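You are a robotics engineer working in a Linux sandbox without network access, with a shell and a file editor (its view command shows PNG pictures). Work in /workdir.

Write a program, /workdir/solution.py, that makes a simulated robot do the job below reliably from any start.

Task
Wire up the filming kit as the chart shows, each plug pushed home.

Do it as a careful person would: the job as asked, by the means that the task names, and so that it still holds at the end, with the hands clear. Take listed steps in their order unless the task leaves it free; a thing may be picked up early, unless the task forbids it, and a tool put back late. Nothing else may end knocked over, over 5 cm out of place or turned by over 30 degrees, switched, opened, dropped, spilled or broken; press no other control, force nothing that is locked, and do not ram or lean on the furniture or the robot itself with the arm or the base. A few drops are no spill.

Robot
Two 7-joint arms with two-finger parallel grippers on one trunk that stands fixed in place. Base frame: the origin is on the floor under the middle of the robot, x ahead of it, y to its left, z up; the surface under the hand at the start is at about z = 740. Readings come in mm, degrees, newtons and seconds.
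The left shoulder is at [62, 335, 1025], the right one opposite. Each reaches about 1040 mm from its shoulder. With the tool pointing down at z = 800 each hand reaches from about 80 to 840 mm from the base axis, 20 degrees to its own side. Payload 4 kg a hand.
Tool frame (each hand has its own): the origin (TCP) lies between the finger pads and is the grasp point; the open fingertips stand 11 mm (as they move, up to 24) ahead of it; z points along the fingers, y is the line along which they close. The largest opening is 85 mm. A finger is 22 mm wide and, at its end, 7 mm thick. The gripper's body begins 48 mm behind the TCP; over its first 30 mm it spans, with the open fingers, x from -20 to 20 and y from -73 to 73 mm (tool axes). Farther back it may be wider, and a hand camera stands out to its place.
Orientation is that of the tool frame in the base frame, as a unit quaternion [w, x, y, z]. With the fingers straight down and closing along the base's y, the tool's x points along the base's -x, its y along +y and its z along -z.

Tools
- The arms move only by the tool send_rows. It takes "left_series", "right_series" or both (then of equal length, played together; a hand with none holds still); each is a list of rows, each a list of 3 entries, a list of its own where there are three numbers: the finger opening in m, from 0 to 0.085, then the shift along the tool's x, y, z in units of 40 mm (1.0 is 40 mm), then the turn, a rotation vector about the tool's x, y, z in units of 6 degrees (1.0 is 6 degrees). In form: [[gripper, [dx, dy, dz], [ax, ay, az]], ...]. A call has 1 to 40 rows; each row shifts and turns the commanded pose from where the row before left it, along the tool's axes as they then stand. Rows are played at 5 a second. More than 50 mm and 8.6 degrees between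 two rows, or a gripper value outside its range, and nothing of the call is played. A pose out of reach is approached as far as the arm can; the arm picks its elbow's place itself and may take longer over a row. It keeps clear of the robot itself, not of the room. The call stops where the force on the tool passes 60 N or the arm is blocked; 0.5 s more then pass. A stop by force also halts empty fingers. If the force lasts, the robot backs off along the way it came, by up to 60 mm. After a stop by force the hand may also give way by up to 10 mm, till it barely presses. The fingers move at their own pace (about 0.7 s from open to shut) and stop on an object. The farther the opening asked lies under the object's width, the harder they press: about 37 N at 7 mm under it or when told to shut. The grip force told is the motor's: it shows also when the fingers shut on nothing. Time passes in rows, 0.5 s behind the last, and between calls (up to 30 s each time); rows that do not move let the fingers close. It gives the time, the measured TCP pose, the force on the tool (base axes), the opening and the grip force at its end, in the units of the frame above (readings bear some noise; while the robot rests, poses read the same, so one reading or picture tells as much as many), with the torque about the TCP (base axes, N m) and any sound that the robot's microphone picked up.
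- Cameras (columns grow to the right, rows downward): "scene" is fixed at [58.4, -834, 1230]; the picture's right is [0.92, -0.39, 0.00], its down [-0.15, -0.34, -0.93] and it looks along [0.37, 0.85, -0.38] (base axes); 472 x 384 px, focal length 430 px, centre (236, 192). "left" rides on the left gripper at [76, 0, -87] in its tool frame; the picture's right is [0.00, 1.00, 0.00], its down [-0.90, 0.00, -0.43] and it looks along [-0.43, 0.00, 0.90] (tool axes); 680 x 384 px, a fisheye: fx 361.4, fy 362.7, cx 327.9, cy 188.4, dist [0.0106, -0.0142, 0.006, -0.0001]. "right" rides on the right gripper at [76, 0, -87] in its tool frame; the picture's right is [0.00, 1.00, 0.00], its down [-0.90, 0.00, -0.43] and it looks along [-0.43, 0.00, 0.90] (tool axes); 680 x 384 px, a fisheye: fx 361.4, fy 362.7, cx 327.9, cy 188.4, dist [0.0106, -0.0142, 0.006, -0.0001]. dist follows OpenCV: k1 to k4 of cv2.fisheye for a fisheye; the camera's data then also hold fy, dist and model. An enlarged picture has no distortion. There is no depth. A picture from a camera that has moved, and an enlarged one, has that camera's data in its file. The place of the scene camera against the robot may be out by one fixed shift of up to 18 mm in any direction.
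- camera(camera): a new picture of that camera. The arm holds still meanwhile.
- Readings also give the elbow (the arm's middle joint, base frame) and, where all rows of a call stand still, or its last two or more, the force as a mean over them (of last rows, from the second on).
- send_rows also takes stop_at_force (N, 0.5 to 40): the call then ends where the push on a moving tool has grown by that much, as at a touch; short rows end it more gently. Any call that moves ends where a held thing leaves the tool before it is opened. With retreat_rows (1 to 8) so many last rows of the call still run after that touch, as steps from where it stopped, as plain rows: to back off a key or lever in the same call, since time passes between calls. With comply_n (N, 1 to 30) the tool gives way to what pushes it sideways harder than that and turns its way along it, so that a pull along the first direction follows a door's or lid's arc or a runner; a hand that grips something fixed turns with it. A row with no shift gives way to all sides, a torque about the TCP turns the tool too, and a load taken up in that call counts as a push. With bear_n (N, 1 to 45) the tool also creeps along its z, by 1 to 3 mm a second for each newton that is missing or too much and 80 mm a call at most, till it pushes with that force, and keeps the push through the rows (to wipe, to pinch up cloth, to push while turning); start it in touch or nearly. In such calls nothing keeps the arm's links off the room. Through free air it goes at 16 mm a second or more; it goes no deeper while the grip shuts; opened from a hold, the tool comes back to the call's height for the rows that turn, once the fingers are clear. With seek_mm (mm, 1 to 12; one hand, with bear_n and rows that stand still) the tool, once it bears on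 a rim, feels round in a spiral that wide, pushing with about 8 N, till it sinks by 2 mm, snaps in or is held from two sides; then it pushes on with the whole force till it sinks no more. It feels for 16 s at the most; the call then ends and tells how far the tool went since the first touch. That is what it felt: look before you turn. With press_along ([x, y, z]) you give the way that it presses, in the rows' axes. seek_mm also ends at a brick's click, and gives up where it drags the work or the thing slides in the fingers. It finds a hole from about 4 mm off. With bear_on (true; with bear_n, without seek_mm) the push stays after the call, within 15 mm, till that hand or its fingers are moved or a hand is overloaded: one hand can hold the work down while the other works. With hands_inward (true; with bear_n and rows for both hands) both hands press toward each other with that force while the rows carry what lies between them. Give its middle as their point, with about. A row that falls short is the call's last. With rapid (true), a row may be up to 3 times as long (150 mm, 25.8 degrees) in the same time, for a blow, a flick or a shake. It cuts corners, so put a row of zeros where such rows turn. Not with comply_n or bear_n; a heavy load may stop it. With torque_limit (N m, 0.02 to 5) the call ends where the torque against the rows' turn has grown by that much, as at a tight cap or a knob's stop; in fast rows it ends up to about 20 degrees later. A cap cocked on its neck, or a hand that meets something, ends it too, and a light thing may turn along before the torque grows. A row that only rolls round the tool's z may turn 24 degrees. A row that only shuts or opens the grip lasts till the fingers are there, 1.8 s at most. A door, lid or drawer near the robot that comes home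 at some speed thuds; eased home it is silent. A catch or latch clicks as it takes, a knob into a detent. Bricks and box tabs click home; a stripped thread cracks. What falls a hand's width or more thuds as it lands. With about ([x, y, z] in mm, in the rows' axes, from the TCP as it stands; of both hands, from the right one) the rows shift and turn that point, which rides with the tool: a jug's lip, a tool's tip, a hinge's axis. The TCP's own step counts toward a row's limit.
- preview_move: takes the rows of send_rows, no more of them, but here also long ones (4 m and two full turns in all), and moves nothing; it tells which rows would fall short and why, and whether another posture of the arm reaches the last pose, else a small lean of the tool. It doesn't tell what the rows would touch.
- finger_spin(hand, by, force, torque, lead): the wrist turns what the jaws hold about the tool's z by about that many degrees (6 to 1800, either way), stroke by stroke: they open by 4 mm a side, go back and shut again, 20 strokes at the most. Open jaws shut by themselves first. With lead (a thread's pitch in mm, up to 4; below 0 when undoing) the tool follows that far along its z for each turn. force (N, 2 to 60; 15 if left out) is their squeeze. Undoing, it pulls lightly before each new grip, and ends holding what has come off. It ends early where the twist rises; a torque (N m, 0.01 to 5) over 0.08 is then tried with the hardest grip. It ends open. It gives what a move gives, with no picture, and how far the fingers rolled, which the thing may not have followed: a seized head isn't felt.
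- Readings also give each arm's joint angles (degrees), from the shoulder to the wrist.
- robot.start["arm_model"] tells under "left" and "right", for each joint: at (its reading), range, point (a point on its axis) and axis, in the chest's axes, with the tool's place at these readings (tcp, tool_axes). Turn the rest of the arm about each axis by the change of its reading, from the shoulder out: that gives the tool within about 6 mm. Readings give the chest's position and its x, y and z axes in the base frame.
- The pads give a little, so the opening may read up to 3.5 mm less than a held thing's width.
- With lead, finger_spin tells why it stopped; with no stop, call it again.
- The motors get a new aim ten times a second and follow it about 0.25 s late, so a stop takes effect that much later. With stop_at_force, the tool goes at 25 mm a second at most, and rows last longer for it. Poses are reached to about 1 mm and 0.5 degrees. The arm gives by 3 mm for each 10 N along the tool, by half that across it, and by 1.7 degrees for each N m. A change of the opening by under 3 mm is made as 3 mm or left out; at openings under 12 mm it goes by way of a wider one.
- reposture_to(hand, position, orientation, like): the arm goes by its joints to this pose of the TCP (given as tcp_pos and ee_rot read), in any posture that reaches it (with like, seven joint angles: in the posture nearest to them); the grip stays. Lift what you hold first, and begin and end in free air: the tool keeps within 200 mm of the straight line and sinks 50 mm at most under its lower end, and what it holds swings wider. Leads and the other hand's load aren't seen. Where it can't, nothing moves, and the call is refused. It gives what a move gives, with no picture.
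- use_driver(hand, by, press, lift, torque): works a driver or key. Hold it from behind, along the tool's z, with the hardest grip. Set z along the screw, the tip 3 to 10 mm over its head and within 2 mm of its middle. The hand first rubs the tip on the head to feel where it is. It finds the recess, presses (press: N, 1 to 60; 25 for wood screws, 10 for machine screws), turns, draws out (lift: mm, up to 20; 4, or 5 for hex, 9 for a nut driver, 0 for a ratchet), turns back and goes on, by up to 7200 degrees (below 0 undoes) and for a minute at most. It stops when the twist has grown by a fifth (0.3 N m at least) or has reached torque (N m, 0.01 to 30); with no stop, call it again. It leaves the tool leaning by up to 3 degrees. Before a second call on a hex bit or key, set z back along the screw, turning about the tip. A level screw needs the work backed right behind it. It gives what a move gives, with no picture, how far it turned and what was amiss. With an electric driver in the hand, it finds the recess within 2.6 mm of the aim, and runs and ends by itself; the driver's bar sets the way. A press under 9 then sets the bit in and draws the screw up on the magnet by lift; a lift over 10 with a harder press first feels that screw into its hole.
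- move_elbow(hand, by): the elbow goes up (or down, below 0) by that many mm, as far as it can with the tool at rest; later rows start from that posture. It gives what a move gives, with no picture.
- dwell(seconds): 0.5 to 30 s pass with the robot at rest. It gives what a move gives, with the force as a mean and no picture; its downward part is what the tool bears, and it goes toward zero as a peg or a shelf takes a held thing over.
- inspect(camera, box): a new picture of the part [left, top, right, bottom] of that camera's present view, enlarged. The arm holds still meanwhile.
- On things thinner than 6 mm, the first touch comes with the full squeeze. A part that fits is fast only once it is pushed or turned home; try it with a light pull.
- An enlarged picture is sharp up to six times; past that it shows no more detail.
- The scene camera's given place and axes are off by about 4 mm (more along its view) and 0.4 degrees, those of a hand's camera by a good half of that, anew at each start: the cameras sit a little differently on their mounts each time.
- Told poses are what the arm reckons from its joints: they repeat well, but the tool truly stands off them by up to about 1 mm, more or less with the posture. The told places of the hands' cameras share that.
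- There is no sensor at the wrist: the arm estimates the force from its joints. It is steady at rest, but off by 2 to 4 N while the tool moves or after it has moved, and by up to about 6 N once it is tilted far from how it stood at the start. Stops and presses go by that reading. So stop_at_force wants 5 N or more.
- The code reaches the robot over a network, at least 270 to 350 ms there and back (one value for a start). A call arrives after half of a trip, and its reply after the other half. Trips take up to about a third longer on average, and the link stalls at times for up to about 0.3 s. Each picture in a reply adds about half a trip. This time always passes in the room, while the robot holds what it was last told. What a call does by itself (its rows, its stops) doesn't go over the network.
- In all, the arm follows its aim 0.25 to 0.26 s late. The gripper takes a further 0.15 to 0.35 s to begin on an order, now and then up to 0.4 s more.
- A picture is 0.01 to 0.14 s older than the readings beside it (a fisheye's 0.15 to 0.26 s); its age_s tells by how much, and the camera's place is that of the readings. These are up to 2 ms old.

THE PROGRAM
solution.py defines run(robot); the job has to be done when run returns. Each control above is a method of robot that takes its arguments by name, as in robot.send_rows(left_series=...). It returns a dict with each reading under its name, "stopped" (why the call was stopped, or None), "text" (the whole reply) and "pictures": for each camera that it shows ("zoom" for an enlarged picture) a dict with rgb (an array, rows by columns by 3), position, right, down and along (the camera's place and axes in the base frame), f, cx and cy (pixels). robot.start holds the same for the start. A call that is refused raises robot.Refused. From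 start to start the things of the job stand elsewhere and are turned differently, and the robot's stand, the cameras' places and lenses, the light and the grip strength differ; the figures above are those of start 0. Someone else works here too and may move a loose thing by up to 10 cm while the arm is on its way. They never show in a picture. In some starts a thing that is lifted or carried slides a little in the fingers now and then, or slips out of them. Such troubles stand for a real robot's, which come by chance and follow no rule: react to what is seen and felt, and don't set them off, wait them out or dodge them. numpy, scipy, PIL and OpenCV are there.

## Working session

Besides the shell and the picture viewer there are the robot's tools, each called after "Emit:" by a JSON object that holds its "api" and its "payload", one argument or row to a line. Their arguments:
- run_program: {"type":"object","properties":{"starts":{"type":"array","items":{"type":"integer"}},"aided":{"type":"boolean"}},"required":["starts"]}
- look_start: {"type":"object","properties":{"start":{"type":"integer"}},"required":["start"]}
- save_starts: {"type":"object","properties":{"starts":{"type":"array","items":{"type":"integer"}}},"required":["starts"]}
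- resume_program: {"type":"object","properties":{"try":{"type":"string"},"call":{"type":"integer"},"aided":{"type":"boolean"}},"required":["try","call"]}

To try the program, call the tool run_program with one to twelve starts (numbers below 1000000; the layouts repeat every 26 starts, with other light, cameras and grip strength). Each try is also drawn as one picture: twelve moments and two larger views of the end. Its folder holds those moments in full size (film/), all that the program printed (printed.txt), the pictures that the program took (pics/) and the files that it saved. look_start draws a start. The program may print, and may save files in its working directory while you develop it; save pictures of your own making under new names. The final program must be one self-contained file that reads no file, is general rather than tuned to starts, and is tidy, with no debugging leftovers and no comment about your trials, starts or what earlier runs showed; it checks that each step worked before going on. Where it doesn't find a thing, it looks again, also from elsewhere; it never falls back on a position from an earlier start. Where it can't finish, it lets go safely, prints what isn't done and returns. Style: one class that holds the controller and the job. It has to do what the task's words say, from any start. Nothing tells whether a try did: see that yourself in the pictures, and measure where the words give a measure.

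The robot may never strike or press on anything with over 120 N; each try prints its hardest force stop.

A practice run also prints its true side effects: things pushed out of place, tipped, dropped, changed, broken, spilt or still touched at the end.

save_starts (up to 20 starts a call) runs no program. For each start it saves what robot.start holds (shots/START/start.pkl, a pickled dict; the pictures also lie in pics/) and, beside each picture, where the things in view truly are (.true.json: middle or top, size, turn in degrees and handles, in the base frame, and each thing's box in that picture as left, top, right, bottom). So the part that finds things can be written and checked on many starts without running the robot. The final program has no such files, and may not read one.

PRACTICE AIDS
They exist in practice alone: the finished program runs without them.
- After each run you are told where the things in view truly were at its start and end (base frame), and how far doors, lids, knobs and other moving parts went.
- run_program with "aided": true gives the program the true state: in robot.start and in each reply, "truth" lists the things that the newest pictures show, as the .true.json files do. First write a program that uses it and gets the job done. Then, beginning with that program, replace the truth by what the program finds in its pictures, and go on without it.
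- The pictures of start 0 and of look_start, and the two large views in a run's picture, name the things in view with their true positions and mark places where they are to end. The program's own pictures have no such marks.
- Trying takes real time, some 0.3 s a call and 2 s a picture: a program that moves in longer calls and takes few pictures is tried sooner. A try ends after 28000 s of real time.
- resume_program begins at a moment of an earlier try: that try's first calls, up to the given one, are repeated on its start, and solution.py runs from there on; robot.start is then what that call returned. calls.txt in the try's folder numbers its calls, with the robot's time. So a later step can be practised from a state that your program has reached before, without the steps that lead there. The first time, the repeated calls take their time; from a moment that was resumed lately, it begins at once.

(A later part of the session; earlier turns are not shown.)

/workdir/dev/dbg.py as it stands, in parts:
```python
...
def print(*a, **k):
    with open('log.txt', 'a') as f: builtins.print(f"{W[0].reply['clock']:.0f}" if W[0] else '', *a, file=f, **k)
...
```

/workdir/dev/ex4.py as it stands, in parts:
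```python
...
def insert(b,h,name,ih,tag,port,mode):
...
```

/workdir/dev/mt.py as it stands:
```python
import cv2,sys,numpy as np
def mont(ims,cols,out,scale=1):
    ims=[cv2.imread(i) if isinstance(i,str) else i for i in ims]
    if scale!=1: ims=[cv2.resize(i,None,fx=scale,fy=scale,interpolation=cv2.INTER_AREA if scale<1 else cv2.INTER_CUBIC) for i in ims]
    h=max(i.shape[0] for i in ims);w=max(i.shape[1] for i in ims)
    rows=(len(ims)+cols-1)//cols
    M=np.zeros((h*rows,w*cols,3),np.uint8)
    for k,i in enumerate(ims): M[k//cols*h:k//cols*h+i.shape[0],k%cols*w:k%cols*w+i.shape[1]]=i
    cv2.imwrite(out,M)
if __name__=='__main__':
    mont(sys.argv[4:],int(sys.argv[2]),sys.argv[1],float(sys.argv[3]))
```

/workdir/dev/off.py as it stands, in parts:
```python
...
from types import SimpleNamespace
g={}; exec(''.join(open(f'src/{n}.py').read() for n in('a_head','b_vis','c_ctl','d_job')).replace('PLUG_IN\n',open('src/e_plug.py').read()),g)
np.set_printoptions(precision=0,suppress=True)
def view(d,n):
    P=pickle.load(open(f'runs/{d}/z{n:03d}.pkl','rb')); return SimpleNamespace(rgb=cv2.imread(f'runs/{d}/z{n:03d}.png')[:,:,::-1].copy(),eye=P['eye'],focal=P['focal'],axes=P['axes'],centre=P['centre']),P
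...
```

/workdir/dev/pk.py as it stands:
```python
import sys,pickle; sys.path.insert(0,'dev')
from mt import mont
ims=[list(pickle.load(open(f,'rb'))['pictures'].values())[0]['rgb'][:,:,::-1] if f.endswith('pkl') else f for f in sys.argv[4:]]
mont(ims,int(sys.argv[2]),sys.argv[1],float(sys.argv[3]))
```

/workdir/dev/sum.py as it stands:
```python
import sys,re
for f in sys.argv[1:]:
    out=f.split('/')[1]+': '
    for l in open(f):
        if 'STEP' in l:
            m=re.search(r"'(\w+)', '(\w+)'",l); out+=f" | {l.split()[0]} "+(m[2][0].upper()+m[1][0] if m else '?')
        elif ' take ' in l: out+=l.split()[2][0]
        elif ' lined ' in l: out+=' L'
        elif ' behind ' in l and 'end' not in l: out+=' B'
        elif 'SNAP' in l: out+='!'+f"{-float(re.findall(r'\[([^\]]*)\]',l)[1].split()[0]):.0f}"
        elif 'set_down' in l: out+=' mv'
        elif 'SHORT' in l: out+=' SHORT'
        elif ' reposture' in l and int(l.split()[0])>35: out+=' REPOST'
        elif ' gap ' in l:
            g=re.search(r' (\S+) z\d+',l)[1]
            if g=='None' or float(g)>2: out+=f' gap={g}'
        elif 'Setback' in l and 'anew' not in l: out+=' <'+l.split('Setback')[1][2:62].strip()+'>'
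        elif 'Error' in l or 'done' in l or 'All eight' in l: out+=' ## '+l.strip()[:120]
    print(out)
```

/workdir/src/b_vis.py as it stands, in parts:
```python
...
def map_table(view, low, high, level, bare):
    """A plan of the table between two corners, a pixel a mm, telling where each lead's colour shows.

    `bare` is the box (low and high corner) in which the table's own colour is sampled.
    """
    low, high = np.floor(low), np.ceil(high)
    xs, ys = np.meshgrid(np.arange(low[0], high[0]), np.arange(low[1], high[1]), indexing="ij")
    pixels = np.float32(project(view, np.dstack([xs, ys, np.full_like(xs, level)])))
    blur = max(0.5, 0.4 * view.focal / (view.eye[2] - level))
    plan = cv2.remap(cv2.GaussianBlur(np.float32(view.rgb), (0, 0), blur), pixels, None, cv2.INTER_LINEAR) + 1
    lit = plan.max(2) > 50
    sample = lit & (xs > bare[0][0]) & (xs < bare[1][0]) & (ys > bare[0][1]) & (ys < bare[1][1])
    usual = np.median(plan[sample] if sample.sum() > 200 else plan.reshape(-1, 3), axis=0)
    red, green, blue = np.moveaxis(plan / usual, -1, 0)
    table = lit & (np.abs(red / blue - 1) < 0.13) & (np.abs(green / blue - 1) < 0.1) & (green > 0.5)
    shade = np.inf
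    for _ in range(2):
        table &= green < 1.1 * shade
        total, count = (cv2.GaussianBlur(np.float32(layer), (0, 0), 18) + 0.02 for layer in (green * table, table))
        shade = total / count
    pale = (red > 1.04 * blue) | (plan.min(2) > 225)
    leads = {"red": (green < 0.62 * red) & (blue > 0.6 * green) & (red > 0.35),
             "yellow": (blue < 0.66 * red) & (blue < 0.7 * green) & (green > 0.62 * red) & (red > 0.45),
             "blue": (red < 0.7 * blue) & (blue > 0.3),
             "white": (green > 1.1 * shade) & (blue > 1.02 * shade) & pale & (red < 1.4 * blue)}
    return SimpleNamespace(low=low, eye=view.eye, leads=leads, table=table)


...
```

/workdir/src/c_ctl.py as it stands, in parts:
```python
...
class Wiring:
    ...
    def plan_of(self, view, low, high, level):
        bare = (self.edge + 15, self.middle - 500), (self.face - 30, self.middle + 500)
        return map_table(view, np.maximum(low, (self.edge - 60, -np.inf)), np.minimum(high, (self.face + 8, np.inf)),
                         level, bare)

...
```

```bash
cd /workdir && python3 dev/sum.py runs/011_*/log.txt runs/012_*/log.txt runs/013_*/log.txt runs/014_*/log.txt runs/015_*/log.txt | cut -c1-900
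```

```text
011_start11:  | 38 Ytr!-0 gap=2.46 | 116 Btl mv | 181 Yd mv | 222 Yd mv ## 260 Not done: no plug is home in RECEIVER OUT, LIGHT POWER, BATTERY LIGHT, MONITOR VIDEO, CAMERA VIDEO, BATTERY SCREEN, 
011_start15:  | 39 Btl mv | 88 Ytr!-0 | 173 Ytr mv | 210 Ytr!0 ## 283 Not done: no plug is home in LIGHT POWER, BATTERY LIGHT, MONITOR VIDEO, CAMERA VIDEO, BATTERY SCREEN, MONITOR POWER.
011_start17:  | 40 Btl mv | 81 Yd mv | 122 Ytr mv | 165 Ytr!-0 ## 245 Not done: no plug is home in CAMERA MIC, LIGHT POWER, BATTERY LIGHT, MONITOR VIDEO, CAMERA VIDEO, BATTERY SCREEN, MO
011_start2:  | 34 Ytr mv | 77 Rtl mv <no way to carry it there.> SHORT SHORT | 110 Ytr!0 | 195 Ytr!-0 ## 281 Not done: no plug is home in LIGHT POWER, BATTERY LIGHT, MONITOR VIDEO, CAMERA VIDEO, BATTERY SCREEN, MONITOR POWER.
011_start3:  | 35 Ytr!0 | 122 Btr mv | 163 Ytr!0 | 244 Rtl!0 ## 327 Not done: no plug is home in BATTERY LIGHT, MONITOR VIDEO, CAMERA VIDEO, BATTERY SCREEN, MONITOR POWER.
011_start7:  | 38 Btl!-0 | 114 Ytr mv | 168 Btl!0 | 253 Yd mv ## 296 Not done: no plug is home in CAMERA MIC, RECEIVER OUT, LIGHT POWER, BATTERY LIGHT, BATTERY SCREEN, MONITOR POWER.
012_start0:  | 37 Btr L gap=None <no blue plug shows in MONITOR VIDEO.> | 108 Btr L gap=None <no blue plug shows in MONITOR VIDEO.> | 168 Btr L gap=4.7 gap=None <no blue plug shows in MONITOR VIDEO.> | 246 Btr L gap=4.46 gap=None <no blue plug shows in MONITOR VIDEO.> | 327 Wtl L!0 | 392 Btl L gap=4.98!-0 ## 481 Not done: no plug is home in MONITOR POWER, CAMERA VIDEO, LIGHT POWER, BATTERY LIGHT, CAMERA MIC, RECEIVER OUT.
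012_start10:  | 36 Btl mv | 89 Wtl L L L L L <the plug did not find the opening of BATTERY SCREEN.> | 224 Wtl L L L L L <the plug did not find the opening of MONITOR POWER.> | 361 Wtl L L L L L <the plug did not find the opening of BATTERY SCREEN.> | 489 Btl L gap=5.49!0 | 583 Wtl L L L L L <the plug did not find the opening of MONITOR POWER.> ## 710 Not done: no plug is home in BATTERY SCREEN, MONITOR POWER, CAMERA VIDEO, LIGHT POWER, BATTERY LIGHT, CAMERA MIC, RE
012_start13:  | 36 Ytr L gap=5.15!-0 | 134 Btr mv | 177 Wtl <the plug does not sit in the fingers as it did.> | 230 Wtl L L gap=4.39!-0 | 332 Wtl L L!0 | 418 Bd mv ## 467 Not done: no plug is home in MONITOR VIDEO, CAMERA VIDEO, LIGHT POWER, BATTERY LIGHT, CAMERA MIC.
012_start3:  | 35 Btr mv | 94 Ytr L gap=6.49!-0 | 191 Btr <no way to carry it there.> | 237 Btl L gap=5.46!-0 | 322 Wtl L L gap=3.82!0 | 423 Wtl L gap=4.16!-0 ## 509 Not done: no plug is home in CAMERA VIDEO, LIGHT POWER, BATTERY LIGHT, CAMERA MIC.
012_start5:  | 44 Ytr L gap=4.31!-0 | 136 Wtr L!-0 | 206 Wtr mv | 254 Wtl L!0 | 317 Btl L!0 | 387 Btl L!0 ## 450 Not done: no plug is home in LIGHT POWER, BATTERY LIGHT, RECEIVER OUT.
012_start8:  | 34 Ytr mv | 94 Wtl L gap=None <no white plug shows in BATTERY SCREEN.> | 156 Wd mv | 199 Wtl L gap=None <no white plug shows in BATTERY SCREEN.> | 260 Wtl <the plug is not where it was seen.> | 280 Wtl L gap=None <no white plug shows in MONITOR POWER.> ## 350 Not done: no plug is home in BATTERY SCREEN, MONITOR POWER, MONITOR VIDEO, CAMERA VIDEO, LIGHT POWER, BATTERY LIGHT,
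013_start0:  | 37 Btr L B!14 | 131 Wtl L!12 | 200 Wtr <the plug has slid too far in the fingers.> | 265 Wtr mv | 310 Btl L B!22 | 414 Yd mv ## 455 Not done: no plug is home in MONITOR POWER, LIGHT POWER, BATTERY LIGHT, CAMERA MIC, RECEIVER OUT.
013_start10:  | 36 Btl mv | 89 Wtl L!18 | 160 Wtl L!11 | 230 Btl L B!18 | 325 Yd mv | 368 Rtl L B!19 ## 476 Not done: no plug is home in CAMERA VIDEO, LIGHT POWER, CAMERA MIC, RECEIVER OUT.
013_start13:  | 36 Ytr L!16 | 116 Btr mv | 159 Wtl L!17 | 228 Wtl L!11 | 297 Bd mv | 341 Btr L!12 ## 419 Not done: no plug is home in MONITOR VIDEO, LIGHT POWER, BATTERY LIGHT, CAMERA MIC.
013_start14:  | 39 Ytr L L B!13 | 153 Wtl L B!13 | 248 Wtl L B!14 | 342 Bd mv | 382 Btl L!14 | 465 Bd mv ## 507 Not done: no plug is home in MONITOR VIDEO, LIGHT POWER, BATTERY LIGHT, CAMERA MIC.
013_start16:  | 38 Rtr L!12 | 116 Btr mv SHORT SHORT REPOST SHORT <"the {hand} arm did not get there")> <the right arm did not get there>
013_start8:  | 34 Ytr mv | 94 Wtl L!12 | 157 Wtl <the plug has slid too far in the fingers.> | 209 Wtr L!13 | 275 Bd mv | 315 Btl L L B!20 ## 439 Not done: no plug is home in MONITOR VIDEO, LIGHT POWER, BATTERY LIGHT, CAMERA MIC, RECEIVER OUT.
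014_start0:  | 37 Yd mv | 82 Yd REPOST <the right arm did not get there.> | 101 Ytr mv | 150 Ytr L!10 | 226 Yd mv | 267 Ytr L!20 | 346 Btl mv | 386 Rtr L L!16 | 513 Rd mv | 562 Rd mv | 617 Rd mv SHORT <the carry ended early (stopped in row 10 (left hand): the fo> | 670 Rd mv | 722 Rtr L!15 | 807 Btr L!18 | 890 Bd mv SHORT <the carry ended early (stopped in row 2 (right hand): the fo> | 926 Bd <the fingers missed the cable.> | 964 Wtl mv | 1014 Wtl L!8 | 1075 Wtl L!8 | 1162 Bd mv SHORT <the carry ended early (stopped in row 2 (right hand): the fo> | 1202 Bd mv | 1244 Bd mv ## 1289 Not done: no plug is home in CAMERA VIDEO.
014_start11:  | 38 Ytr L!18 | 119 Yd mv | 161 Yd mv | 197 Ytr L!17 | 275 Btl mv | 319 Rtl L!11 | 414 Rd mv | 461 Rd mv | 513 Rd mv SHORT <the carry ended early (stopped in row 5 (left hand): the for> | 553 Rd mv | 602 Rtl <the plug is not where it was seen.> | 620 Rd mv | 673 Rtl mv | 712 Rtl L!13 | 786 Btl L!12 | 862 Btl mv | 903 Btr L!12 | 982 Wtl <the plug has slid too far in the fingers.> SHORT | 1038 Wtl L!14 | 1106 Wtr mv SHORT <the carry ended early (None).> SHORT | 1148 Wtl <the plug has slid too far in the fingers.> | 1201 Wtl mv SHORT <the carry ended early (stopped in row 4 (left hand): the for> SHORT ## 1241 Not done: no plug is home in MONITOR POWER.
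014_start14:  | 39 Ytr L!11 | 124 Ytr L!17 | 200 Bd mv | 240 Rtl L B gap=5.4 B gap=5.8 B gap=6.43 <the red plug does not go home in LIGHT POWER.> REPOST | 462 Bd mv | 506 Rtl mv | 547 Rtl mv | 592 Rtl L!11 | 666 Btl mv | 709 Btl mv | 756 Btl mv | 810 Btl mv | 853 Btl mv | 894 Wtl mv | 936 Btl mv | 978 Btl mv | 1036 Btr mv | 1089 Btl mv | 1144 Btr mv | 1199 Btr mv | 1254 Btr L!15 | 1327 Btr mv ## 1371 Not done: no plug is home in LIGHT POWER, MONITOR VIDEO, BATTERY SCREEN, MONITOR POWER.
014_start16:  | 38 Ytl mv | 92 Ytr L L L L B!19 | 251 Ytr mv | 300 Ytr L!19 | 378 Rtl L!10 | 456 Rtl mv | 509 Rtl L!12 | 612 Btl mv | 673 Btl SHORT <the carry ended early (stopped in row 3 (left hand): the for> | 719 Btl L!16 | 793 Btl L!12 | 865 Wtl <the plug is not where it was seen.> | 890 Wtl mv | 940 Wtl L B gap=None <no white plug shows in BATTERY SCREEN.> | 1040 Wtl mv | 1087 Wtl L!15 | 1153 Wd <the fingers missed the cable.> | 1183 Wd mv | 1239 Wtr mv REPOST | 1302 Wtr mv | 1354 Wtl L L B gap=9.46 B gap=8.46 B gap=8.99 <the white plug does not go home in BATTERY SCREEN.> gap=8.75 B gap=12.59 B gap=11.97 <the white plug does not go home in BATTERY SCREEN.> ## 1672 Not done: no plug is home in BATTERY SCREEN.
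014_start17:  | 40 Ytl <no room to set the plug down.> | 93 Ytr L!19 | 171 Ytr mv | 222 Ytr L!10 | 312 Btl mv | 354 Bd mv | 398 Rtl mv | 465 Rtl L!14 | 559 Rtl L!9 | 631 Bd mv | 675 Btl L!14 | 746 Btl L!15 | 831 Wtl L!10 | 904 Wtl L!19 ## 1041 All eight plugs are home.
014_start8:  | 34 Ytr mv | 99 Ytr L!10 | 208 Ytr mv | 268 Ytr mv | 320 Ytr L!13 | 405 Bd mv | 449 Rtl L!14 | 538 Rtl L!9 | 607 Bd mv | 652 Btr mv | 727 Btl L B!14 | 835 Btr L!10 | 905 Wtl L!12 | 968 Wtl L!13 ## 1120 All eight plugs are home.
015_start0:  | 37 Yd REPOST <the right arm did not get there.> | 56 Ytr L!10 | 135 Yd mv | 175 Ytr mv | 220 Ytr mv | 283 Ytr L!22 | 371 Btl mv | 416 Rtr <the plug is not where it was seen.> | 440 Rtr mv | 511 Rtr L!10 | 598 Rtl L!17 | 693 Btr L!17 | 782 Btr L!18 | 857 Wtl L!10 | 926 Wtr mv | 982 Wtl L!8 ## 1140 All eight plugs are home.
015_start11:  | 38 Ytr L!16 | 120 Yd mv | 164 Yd mv | 202 Ytr L!16 | 282 Btl mv | 330 Rtr mv | 387 Rtl L!13 | 485 Rtl L!13 | 553 Btl L!17 | 630 Btl mv | 674 Btl L!21 | 761 Wtl L!17 | 842 Wtl mv | 893 Wd mv | 939 Wtr mv | 985 Wtl L!9 ## 1133 All eight plugs are home.
015_start14:  | 39 Ytr L!12 | 125 Ytr L!19 | 210 Bd mv | 252 Rtr <no room to set the plug down.> | 286 Rtr mv | 332 Rtr mv | 374 Rtr mv | 422 Rtr mv | 466 Rtl mv | 511 Rtl mv | 555 Rd | 616 Rtl mv | 660 Rtl mv | 705 Rtl mv REPOST | 767 Rtl mv | 810 Rtl mv | 855 Rtl mv | 899 Rtl L!20 | 1008 Rtl L!9 | 1083 Btl mv | 1132 Btl L!16 | 1218 Btl L!14 | 1297 Wtl L!13 | 1371 Wtl L!13 ## 1509 All eight plugs are home.
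015_start16:  | 38 Ytl <the plug can't be taken as it lies.> | 62 Yd <the cable is not where it was seen.> | 77 Ytr mv | 126 Ytr L!17 | 211 Rtl L!9 | 295 Yd <the cable is not where it was seen.> | 310 Yd mv | 353 Ytr L!17 | 428 Rtl mv | 486 Rtl L!11 | 584 Btl mv | 649 Btl SHORT <the carry ended early (stopped in row 3 (left hand): the for> | 700 Btl L!17 | 777 Btl L!14 | 856 Wtl L!14 | 934 Wtl L!8 ## 1081 All eight plugs are home.
015_start18:  | 39 Ytr mv | 91 Ytr L!16 | 173 Ytr L!9 | 257 Btl mv | 306 Rtr mv | 366 Rd mv | 414 Rtr mv | 463 Rtr mv | 511 Rtl L!20 | 615 Rtl L!15 | 692 Btl <the plug is not where it was seen.> | 718 Btl <the plug is not where it was seen.> | 741 Btr mv | 790 Btl L!11 | 876 Btr SHORT REPOST L!13 | 968 Wtl L!8 | 1038 Wtr mv SHORT <the carry ended early (stopped in row 7 (right hand): the fo> | 1087 Wtl L!16 gap=None <no blue plug shows in MONITOR VIDEO.> | 1251 Btr L!8 ## 1400 All eight plugs are home.
015_start20:  | 39 Yd mv | 85 Ytr L!17 | 170 Ytr L!12 | 251 Btl mv | 297 Rtr mv | 346 Rtr mv | 390 Rtr mv | 436 Rtr REPOST <no room to set the plug down.> | 476 Rd mv | 517 Rtr mv | 559 Rtr mv | 610 Rtr <no room to set the plug down.> | 646 Rtr <no room to set the plug down.> | 682 Rd mv | 718 Rtr mv | 763 Rtr mv | 817 Rtr mv | 871 Rtr mv | 917 Rtl mv | 968 Rtl mv | 1019 Rtr mv | 1068 Rd mv | 1110 Rtr <the plug is not where it was seen.> | 1133 Rtr <the fingers shut on nothing.> | 1169 Rtl <the fingers shut on nothing.> | 1205 Rtr <the fingers shut on nothing.> SHORT | 1239 Rtl mv | 1289 Rtr mv | 1340 Rtr mv | 1388 Rtl <no room to set the plug down.> ## 1428 Not done: no plug is home in LIGHT POWER, BATTERY LIGHT, MONITOR VIDEO, CAMERA VIDEO, BATTERY SCREEN, MONITOR POWER
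```

```bash
cd /workdir && R=runs/015_start20; python3 dev/pk.py v/a.png 2 1.0 $R/z026.png $R/z027.png $R/z030.png $R/z031.png $R/z034.png $R/z035.png; python3 -c "
import cv2; print(cv2.imread('v/a.png').shape)"
```

```text
(2040, 1360, 3)
```

View /workdir/v/a.png

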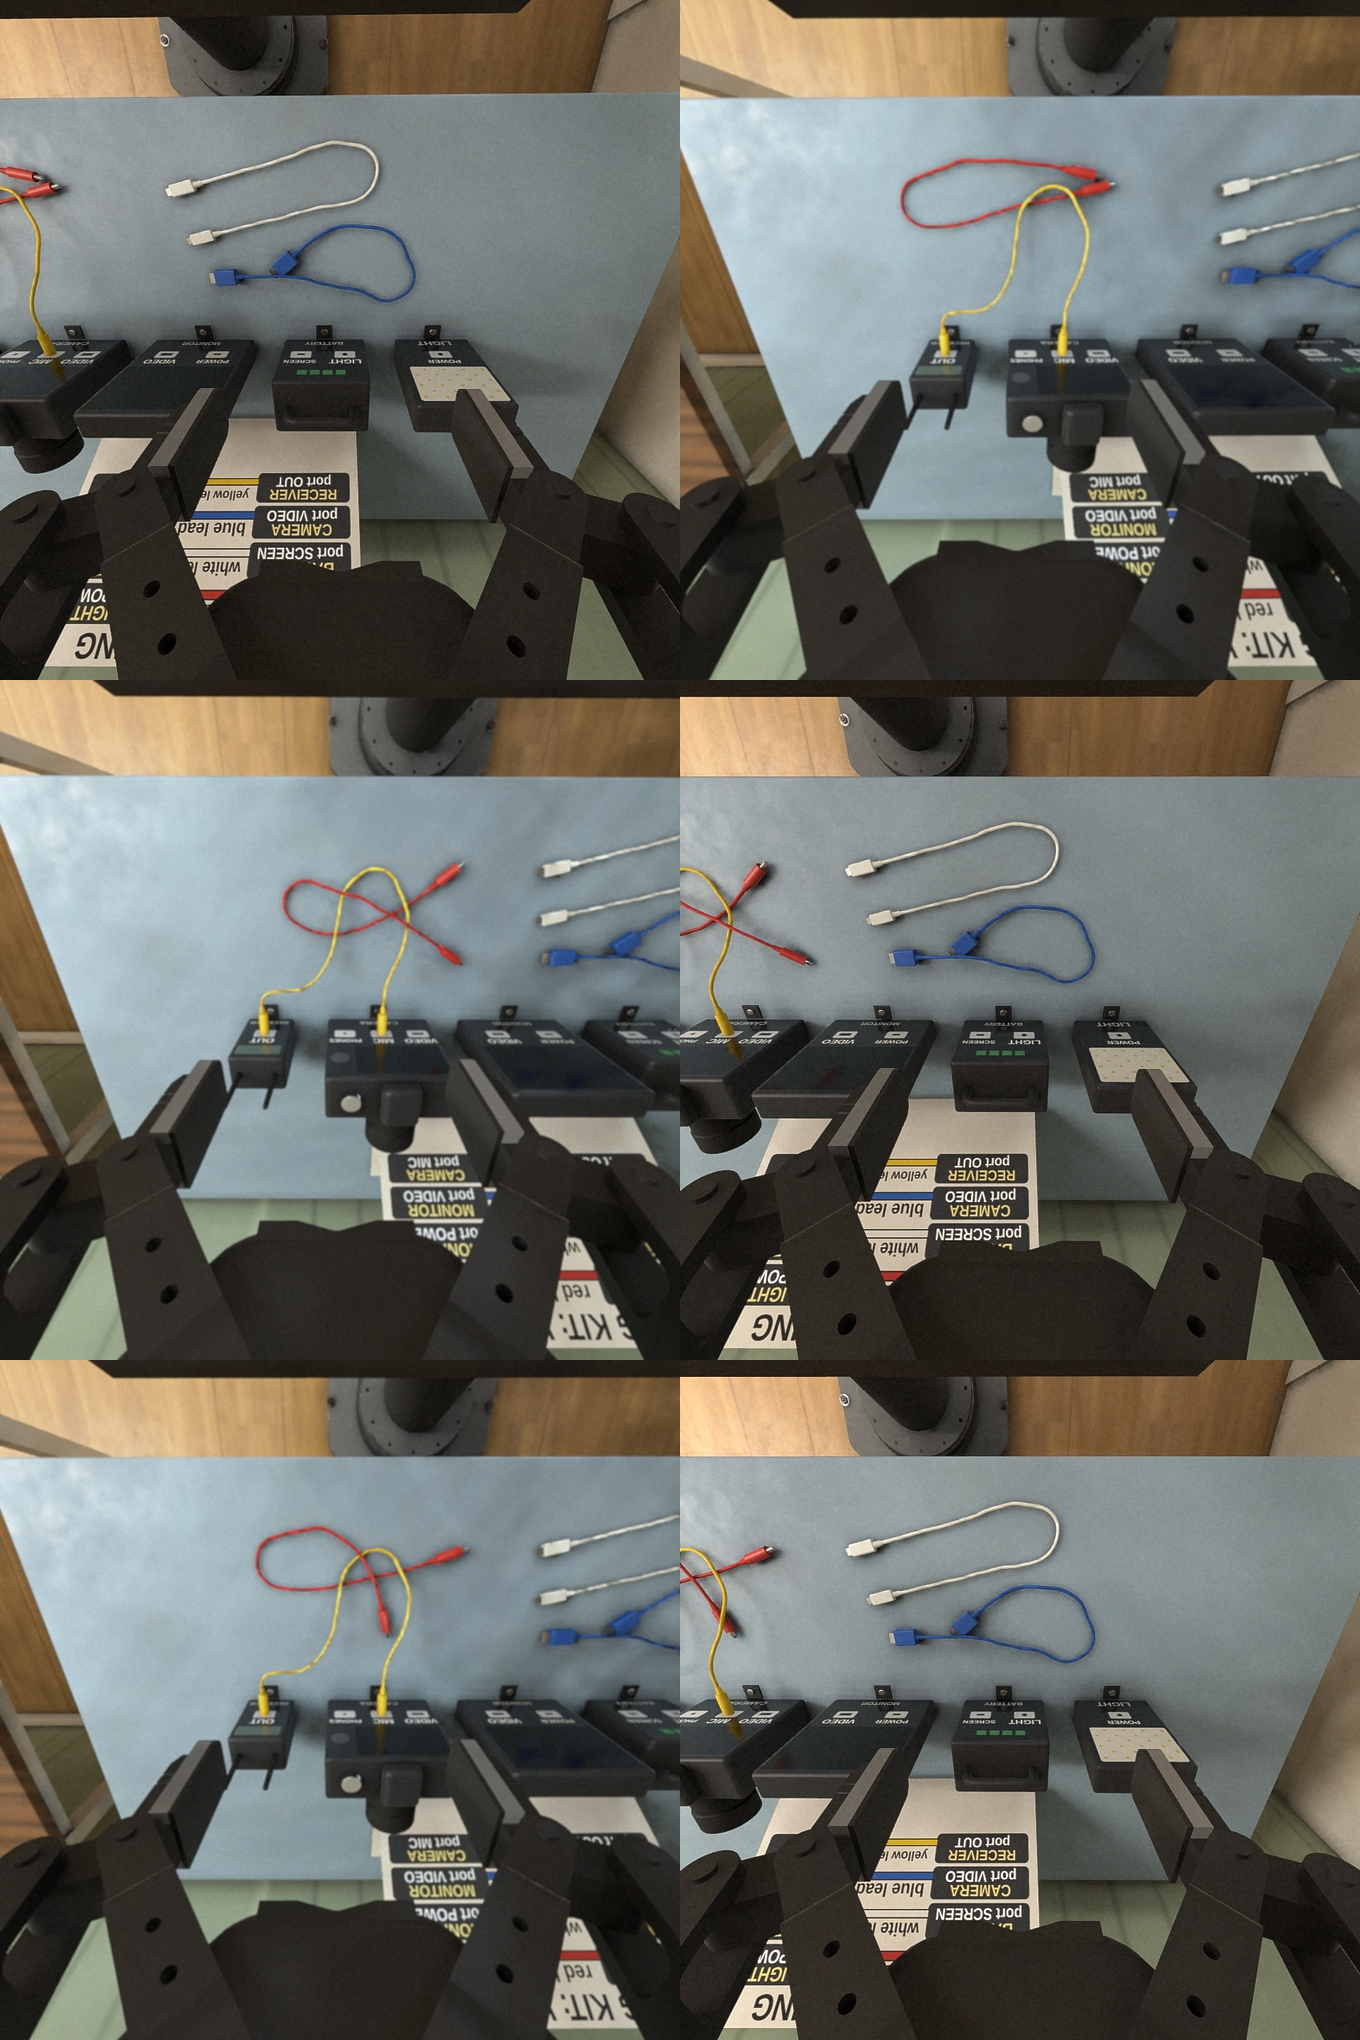

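```bash
cd /workdir && cat > dev/init.py <<'E'
import glob,pickle,cv2,numpy as np,re,sys
sys.path.insert(0,'dev')
from off import g,view
seen={}
for d in sorted(glob.glob('runs/01[0-5]_start*'))[::-1]:
    s=int(d.split('start')[1])
    if s in seen: continue
    try: L=open(d+'/log.txt').read()
    except: continue
    m=re.search(r'STEP z(\d+)',L); sv=re.search(r'survey \S+ (\S+) (\S+)',L)
    if m and sv: seen[s]=(d[5:],int(m[1]),float(sv[1]),float(sv[2]))
ims=[]
for s,(d,n,face,mid) in sorted(seen.items()):
    xs,ys=np.meshgrid(np.arange(face+30,face-310,-1.5),np.arange(mid+520,mid-520,-1.5),indexing='ij')
    out=np.zeros(xs.shape+(3,),np.uint8)
    for k in (n-1,n):
        v,P=view(d,k); px=np.float32(g['project'](v,np.dstack([xs,ys,np.full_like(xs,745)])))
        im=cv2.remap(v.rgb,px,None,cv2.INTER_LINEAR); m=(ys>mid)==(P['hand']=='left'); out[m]=im[m][:,::-1]
    cv2.putText(out,f'{s} f{face:.0f} m{mid:.0f}',(5,220),0,0.6,(0,0,0),2); ims.append(out[:226,:693])
while len(ims)%2: ims.append(ims[0]*0)
cv2.imwrite('v/a.png',np.vstack([np.hstack(ims[i:i+2]) for i in range(0,len(ims),2)])); print(len(ims))
E
python3 dev/init.py
```

```text
18
```

View /workdir/v/a.png

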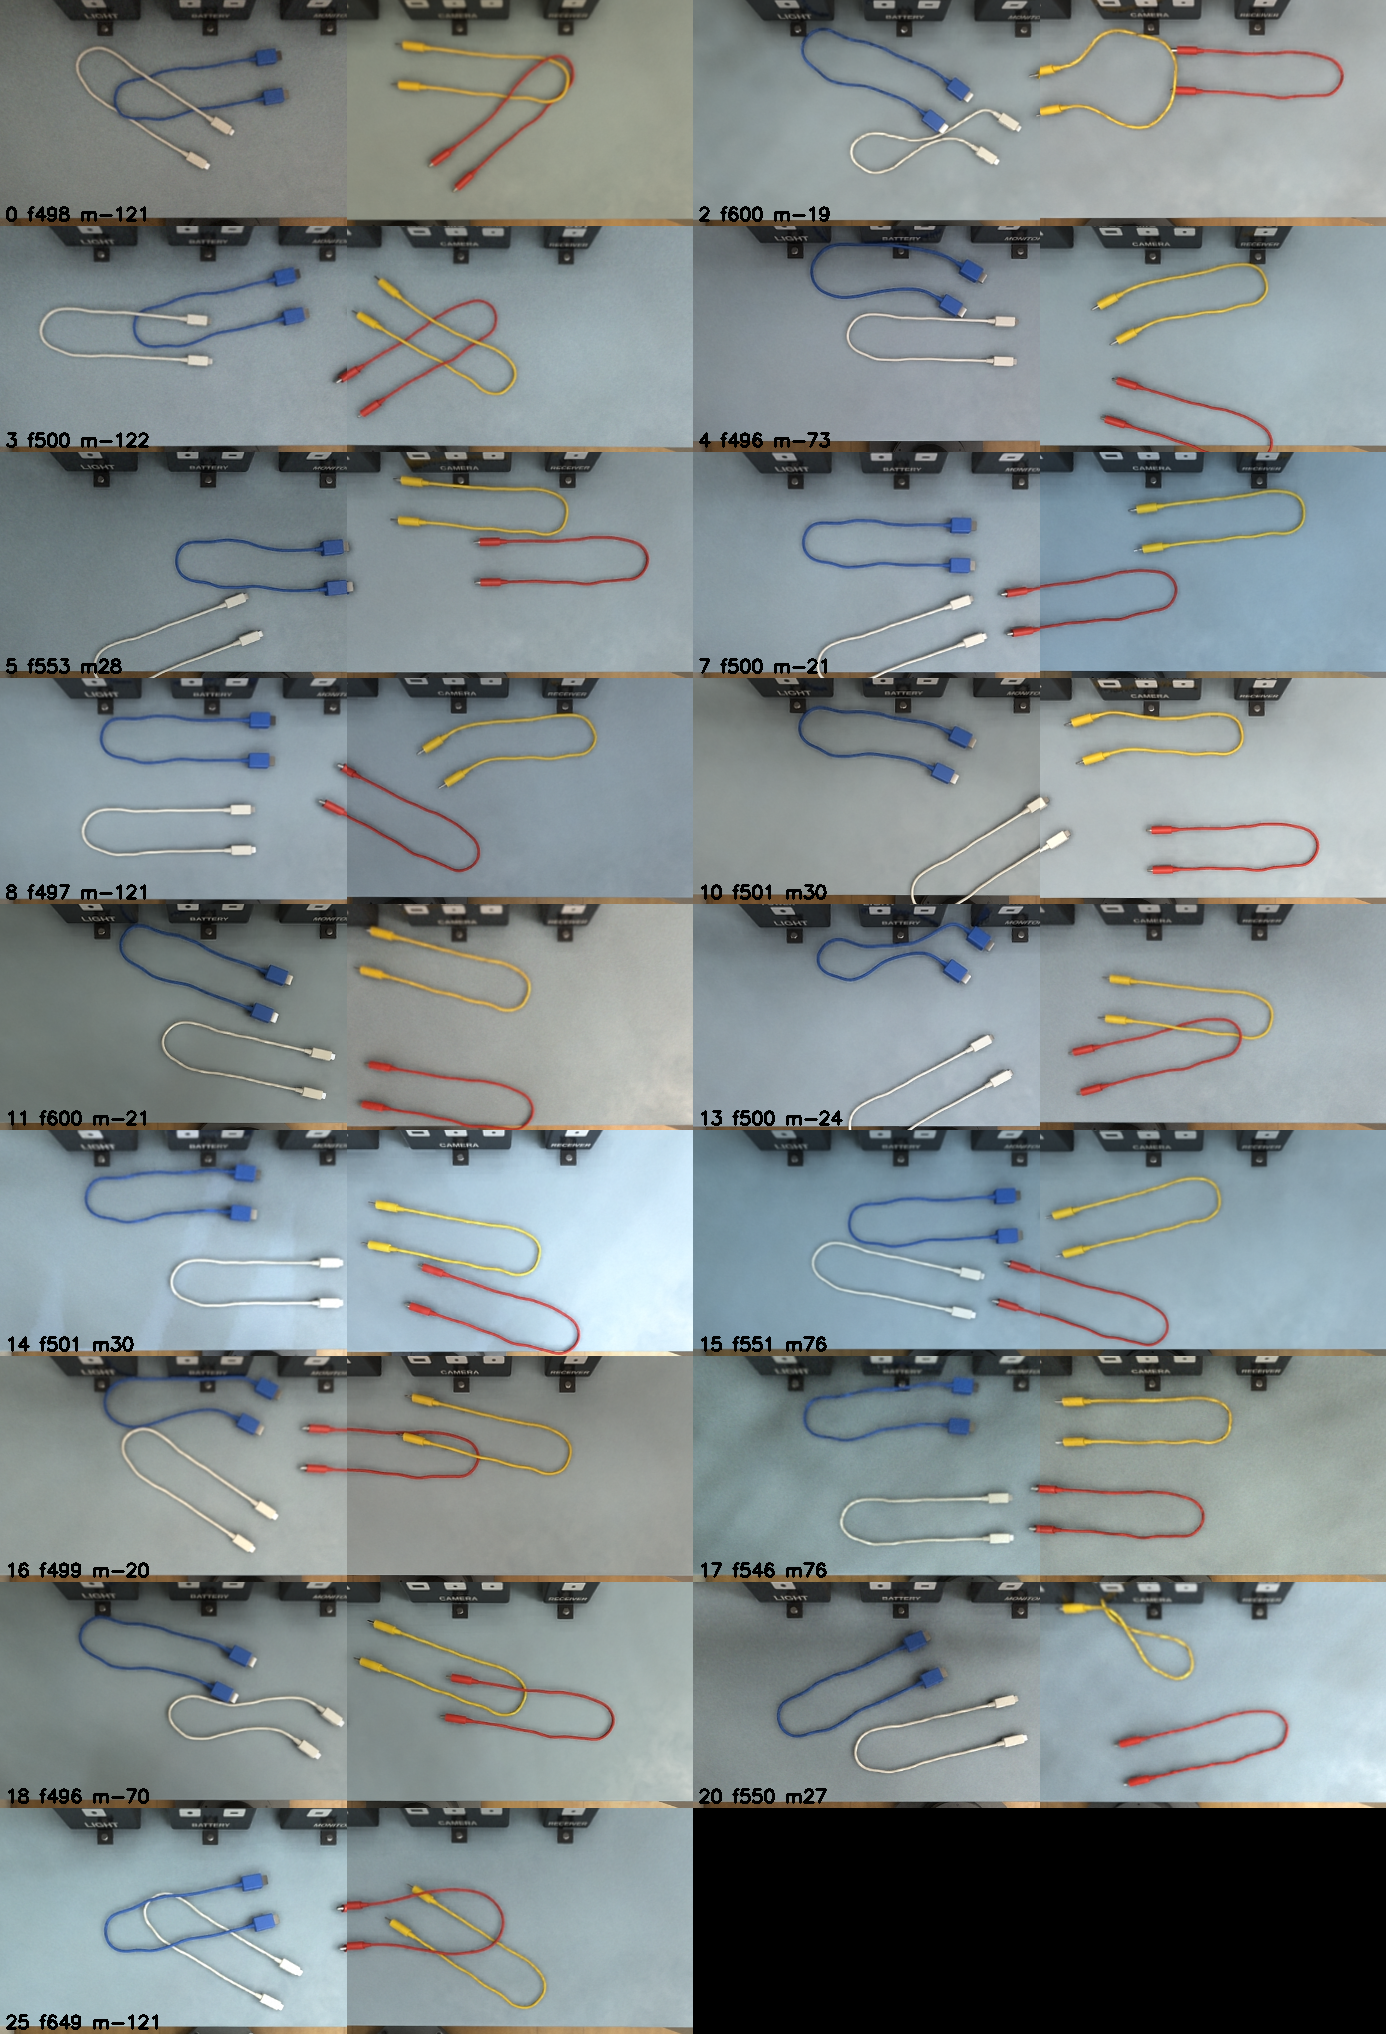

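```bash
cd /workdir && R=runs/016_start20; ls $R; python3 dev/pk.py v/a.png 4 0.5 runs/015_start20/z058.png runs/015_start20/z059.png $R/a0.png $R/a1.png $R/a2.png $R/a3.png $R/a4.png $R/a5.png; sed -n 268,280p runs/015_start20/calls.txt | cut -c1-250
```

```text
a0.png
a1.png
a2.png
a3.png
a4.png
a5.png
calls.txt
film
film.png
pics
printed.txt
solution.py
268 653.1 s send_rows
269 653.5 s inspect
270 655.8 s send_rows
271 656.1 s inspect
272 658.8 s send_rows
273 661.2 s send_rows
274 664.0 s send_rows
275 665.6 s send_rows
276 667.3 s send_rows
277 670.5 s send_rows
278 671.9 s send_rows
279 673.9 s send_rows
280 678.3 s send_rows
```

View /workdir/v/a.png

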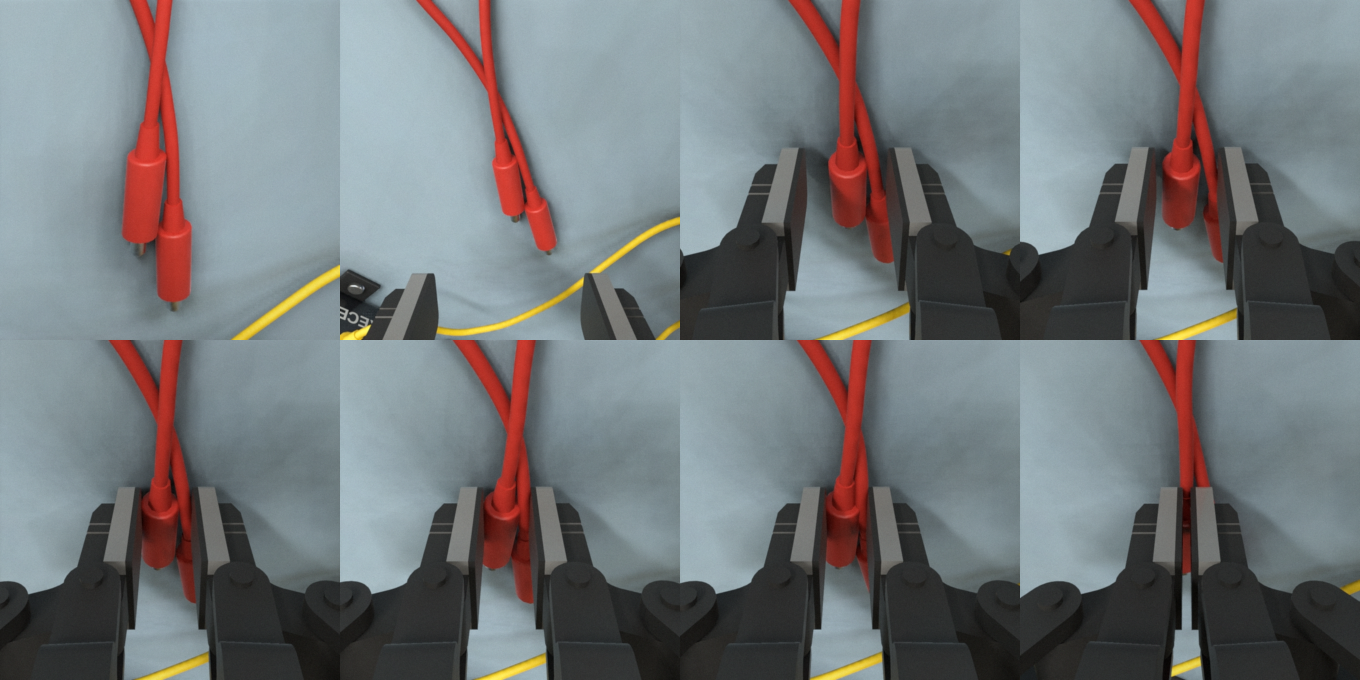

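```bash
cd /workdir && grep -n -B3 "not where it was seen" runs/015_start18/log.txt runs/015_start0/log.txt runs/015_start16/log.txt | cut -c1-200; grep -n -A1 "^718 STEP\|^741 STEP" runs/015_start18/log.txt | cut -c1-160; grep -n "no route\|SHORT" runs/015_start{0,11,14,16,18}/log.txt | cut -c1-260
```

```text
runs/015_start18/log.txt-129-692 STEP z59 c279 (266, 'take_plug', 'blue', array([353., -79., 746.]), 'left') edge 200.0
runs/015_start18/log.txt-130-692   take left head -112 score 0.91 MONITOR VIDEO True
runs/015_start18/log.txt-131-700   port z60 [499.3 -77.6 790. ] [3.2 0.5 0. ]
runs/015_start18/log.txt:132:708 Setback: the plug is not where it was seen.
--
runs/015_start18/log.txt-134-718 STEP z64 c291 (304, 'take_plug', 'blue', array([353., -77., 746.]), 'left') edge 200.0
runs/015_start18/log.txt-135-718   take left head -112 score 0.98 MONITOR VIDEO True
runs/015_start18/log.txt-136-722   port z64 [499.3 -77.6 790. ] [3.2 0.5 0. ]
runs/015_start18/log.txt:137:730 Setback: the plug is not where it was seen.
--
runs/015_start0/log.txt-75-391   set_down w 21.1 [436.6   7.1 767.5] -52 -> [383.7 -85.7 767.5] -101
runs/015_start0/log.txt-76-416 STEP z38 c165 (181, 'take_plug', 'red', array([ 321., -420.,  746.]), 'right') edge 202.0
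runs/015_start0/log.txt-77-416   take right head -82 score 0.73 LIGHT POWER False
runs/015_start0/log.txt:78:429 Setback: the plug is not where it was seen.
--
runs/015_start16/log.txt-8-55 Setback: it has to be tried anew.
runs/015_start16/log.txt-9-62 STEP z8 c17 (17, 'drag_out', 'yellow', array([ 465., -131.,  746.]), None) edge 202.5
runs/015_start16/log.txt-10-62   strand 101 [ 465. -131.] [ 364.2 -345.1] [ 410.8 -105.2]
runs/015_start16/log.txt:11:68 Setback: the cable is not where it was seen.
--
runs/015_start16/log.txt-64-286   gap BATTERY LIGHT 1.22 z29 T[484. 215. 791.] 0 88
runs/015_start16/log.txt-65-295 STEP z31 c126 (92, 'drag_out', 'yellow', array([ 465., -131.,  746.]), None) edge 202.5
runs/015_start16/log.txt-66-295   strand 101 [ 465. -131.] [ 328.3 -316.1] [ 505.9 -176.4]
runs/015_start16/log.txt:67:302 Setback: the cable is not where it was seen.
134:718 STEP z64 c291 (304, 'take_plug', 'blue', array([353., -77., 746.]), 'left') edge 200.0
135-718   take left head -112 score 0.98 MONITOR VIDEO True
--
139:741 STEP z68 c301 (306, 'take_plug', 'blue', array([360., 125., 746.]), 'right') edge 200.0
140-741   take right head 90 score 0.87 CAMERA VIDEO True
runs/015_start0/log.txt:6:44   no route right [ 446.7 -290.3  836.4] 52 [ 449.  -290.6  836.4] 52
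runs/015_start0/log.txt:8:50   no route right [ 420.  -299.8 1130. ] 0 [ 449.  -290.6  836.4] 52
runs/015_start14/log.txt:100:575   no route right [ 360.9    6.9 1012.1] 5 [ 350.9 -243.1  792.1] 5
runs/015_start14/log.txt:101:575   no route right [ 360.9    6.9 1012.1] 5 [ 350.9 -183.1  792.1] 5
runs/015_start16/log.txt:134:681   SHORT left [440.8 -29.  812.1] 0 [466.7  85.7 836.5] 0 [  -3.   56.  -72.  114.  -97.  -68. -107.] stopped in row 3 (left hand): the force on the tool changed by as much as was asked; the commanded pose now lies on the row's 
runs/015_start18/log.txt:166:887   SHORT right [412.   7. 880.] 0 [443.6 -52.  880. ] 0 [ 175.  -58.   94.  114.  -98.  -80. -109.] None [1.3, -0.9, -0.3] 64 clock: 886.9 left_tcp_pos: [399.4, 470.2, 1099.6] left_ee_rot: [-0.002, -0.002, 1.0, -0.001] left_ft_f
runs/015_start18/log.txt:208:1070   SHORT right [256.5 -44.8 793.1] 6 [265.9 -49.5 837.5] 6 [  26.   38.  -62.  132. -104.  -55. -137.] stopped in row 7 (right hand): the force on the tool changed by as much as was asked; the commanded pose now lies on the row
```

```bash
cd /workdir && R=runs/015_start18; python3 dev/pk.py v/a.png 4 0.5 $R/z058.png $R/z059.png $R/z061.png $R/z062.png runs/015_start0/z037.png runs/015_start0/z038.png runs/015_start0/z040.png runs/015_start16/z009.png runs/015_start16/z007.png runs/015_start16/z008.png runs/015_start16/z031.png runs/015_start16/z032.png
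```

```text
(no output)
```

View /workdir/v/a.png

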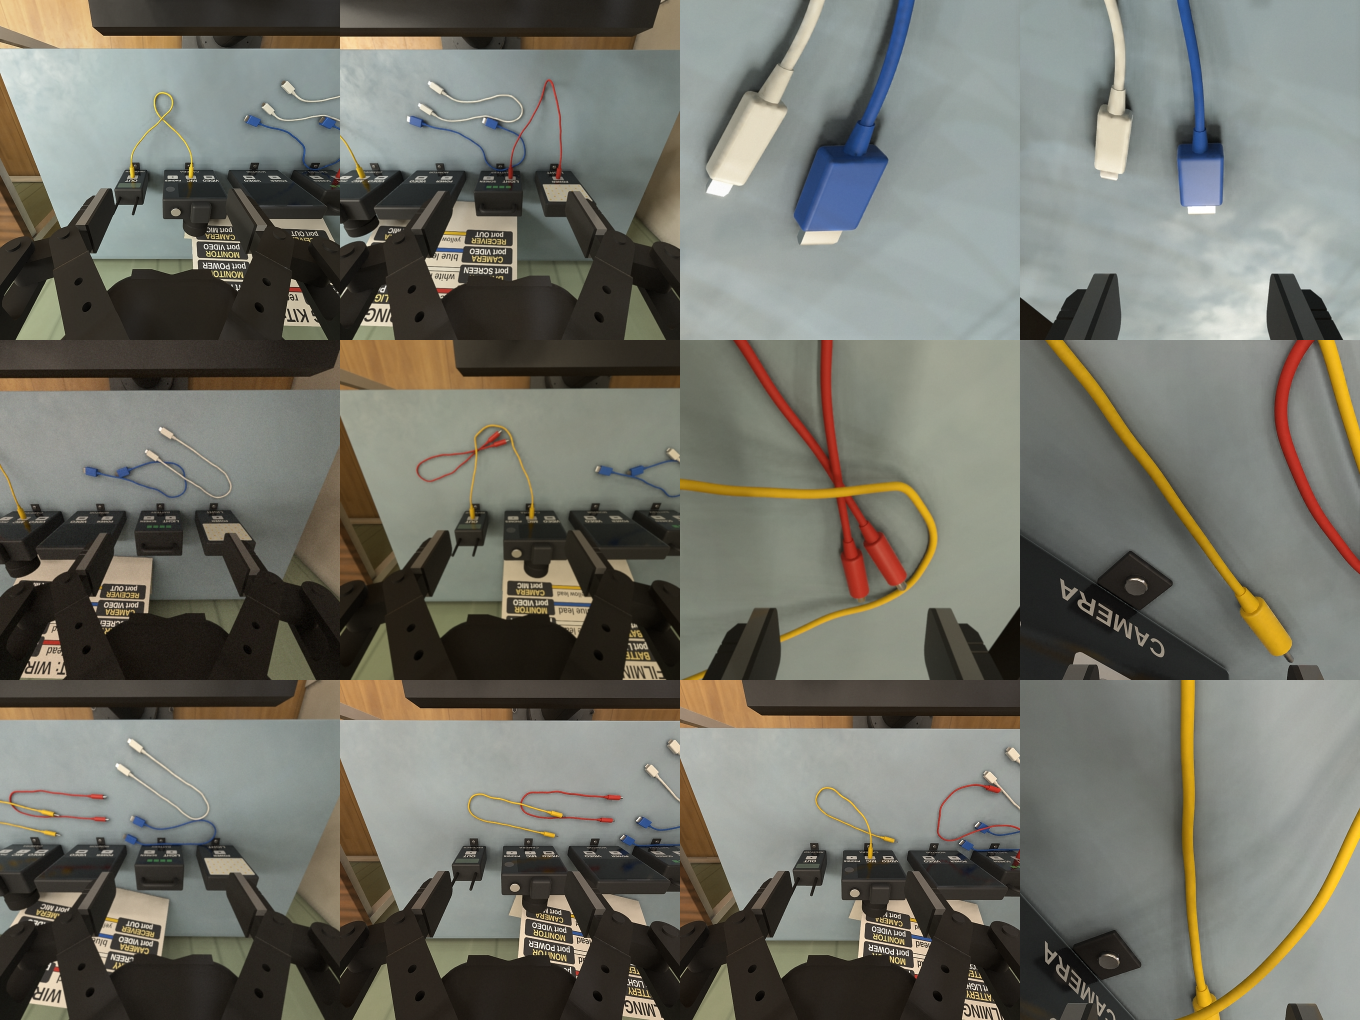

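```bash
cd /workdir && cat > dev/blue.py <<'E'
import glob,pickle,cv2,numpy as np,re,sys
sys.path.insert(0,'dev')
import off
from off import view
src=''.join(open(f'src/{n}.py').read() for n in('a_head','b_vis')).replace('table=table)','table=table,rgb=(red,green,blue),plan=plan)')
g={}; exec(src,g)
v,P=view('015_start18',62); p=g['map_table'](v,np.array([273,-159.]),np.array([433,1.]),746,((215,-500),(470,500)))
r,gr,b=p.rgb; print(np.round((r/b)[66:96:3,68:92:2],2))
for d in sorted(glob.glob('runs/01[2-5]_start*')):
    L=open(d+'/log.txt').read(); sv=re.search(r'survey \S+ (\S+) (\S+)',L); face,mid=float(sv[1]),float(sv[2]); out=[]
    for m in list(re.finditer(r'STEP z(\d+)',L))[::4]:
        for k in (int(m[1])-1,int(m[1])):
            v,P=view(d[5:],k); y=P['tool'][0][1]
            p=g['map_table'](v,np.array([face-295,y-390]),np.array([face-25,y+390]),745,((face-280,mid-500),(face-30,mid+500)))
            r,gr,b=p.rgb; near=cv2.dilate(np.uint8(p.leads['blue']),np.ones((13,13)))>0
            out.append([int((cv2.erode(np.uint8((r<t*b)&(b>0.3)&~near),np.ones((3,3)))).sum()) for t in (0.75,0.8,0.85)])
    print(d,np.max(out,0))
E
python3 dev/blue.py
```

```text
[[1. 1. 1. 1. 1. 1. 1. 1. 1. 1. 1. 1.]
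 [1. 1. 1. 1. 1. 1. 1. 1. 1. 1. 1. 1.]
 [1. 1. 1. 1. 1. 1. 1. 1. 1. 1. 1. 1.]
 [1. 1. 1. 1. 1. 1. 1. 0. 1. 1. 1. 1.]
 [1. 1. 1. 1. 1. 1. 1. 1. 1. 1. 1. 1.]
 [1. 1. 1. 1. 1. 1. 1. 1. 1. 1. 1. 1.]
 [1. 1. 1. 1. 1. 1. 1. 1. 1. 1. 1. 1.]
 [1. 1. 1. 1. 1. 1. 1. 1. 1. 1. 1. 1.]
 [1. 1. 1. 1. 1. 1. 1. 1. 1. 1. 1. 0.]
 [1. 1. 1. 1. 1. 1. 1. 1. 1. 1. 1. 0.]]
runs/012_start0 [0 0 0]
runs/012_start10 [0 0 0]
runs/012_start13 [0 0 0]
runs/012_start3 [0 0 0]
runs/012_start5 [0 0 0]
runs/012_start8 [0 0 0]
runs/013_start0 [0 0 0]
runs/013_start10 [0 0 0]
runs/013_start13 [0 0 0]
runs/013_start14 [0 0 0]
runs/013_start16 [0 0 0]
runs/013_start8 [0 0 0]
runs/014_start0 [0 0 0]
runs/014_start11 [0 0 0]
runs/014_start14 [0 0 0]
runs/014_start16 [0 0 0]
runs/014_start17 [0 0 0]
runs/014_start8 [0 0 0]
runs/015_start0 [0 0 0]
runs/015_start11 [0 0 0]
runs/015_start14 [0 0 0]
runs/015_start16 [0 0 0]
runs/015_start18 [0 0 0]
runs/015_start20 [0 0 1]
```

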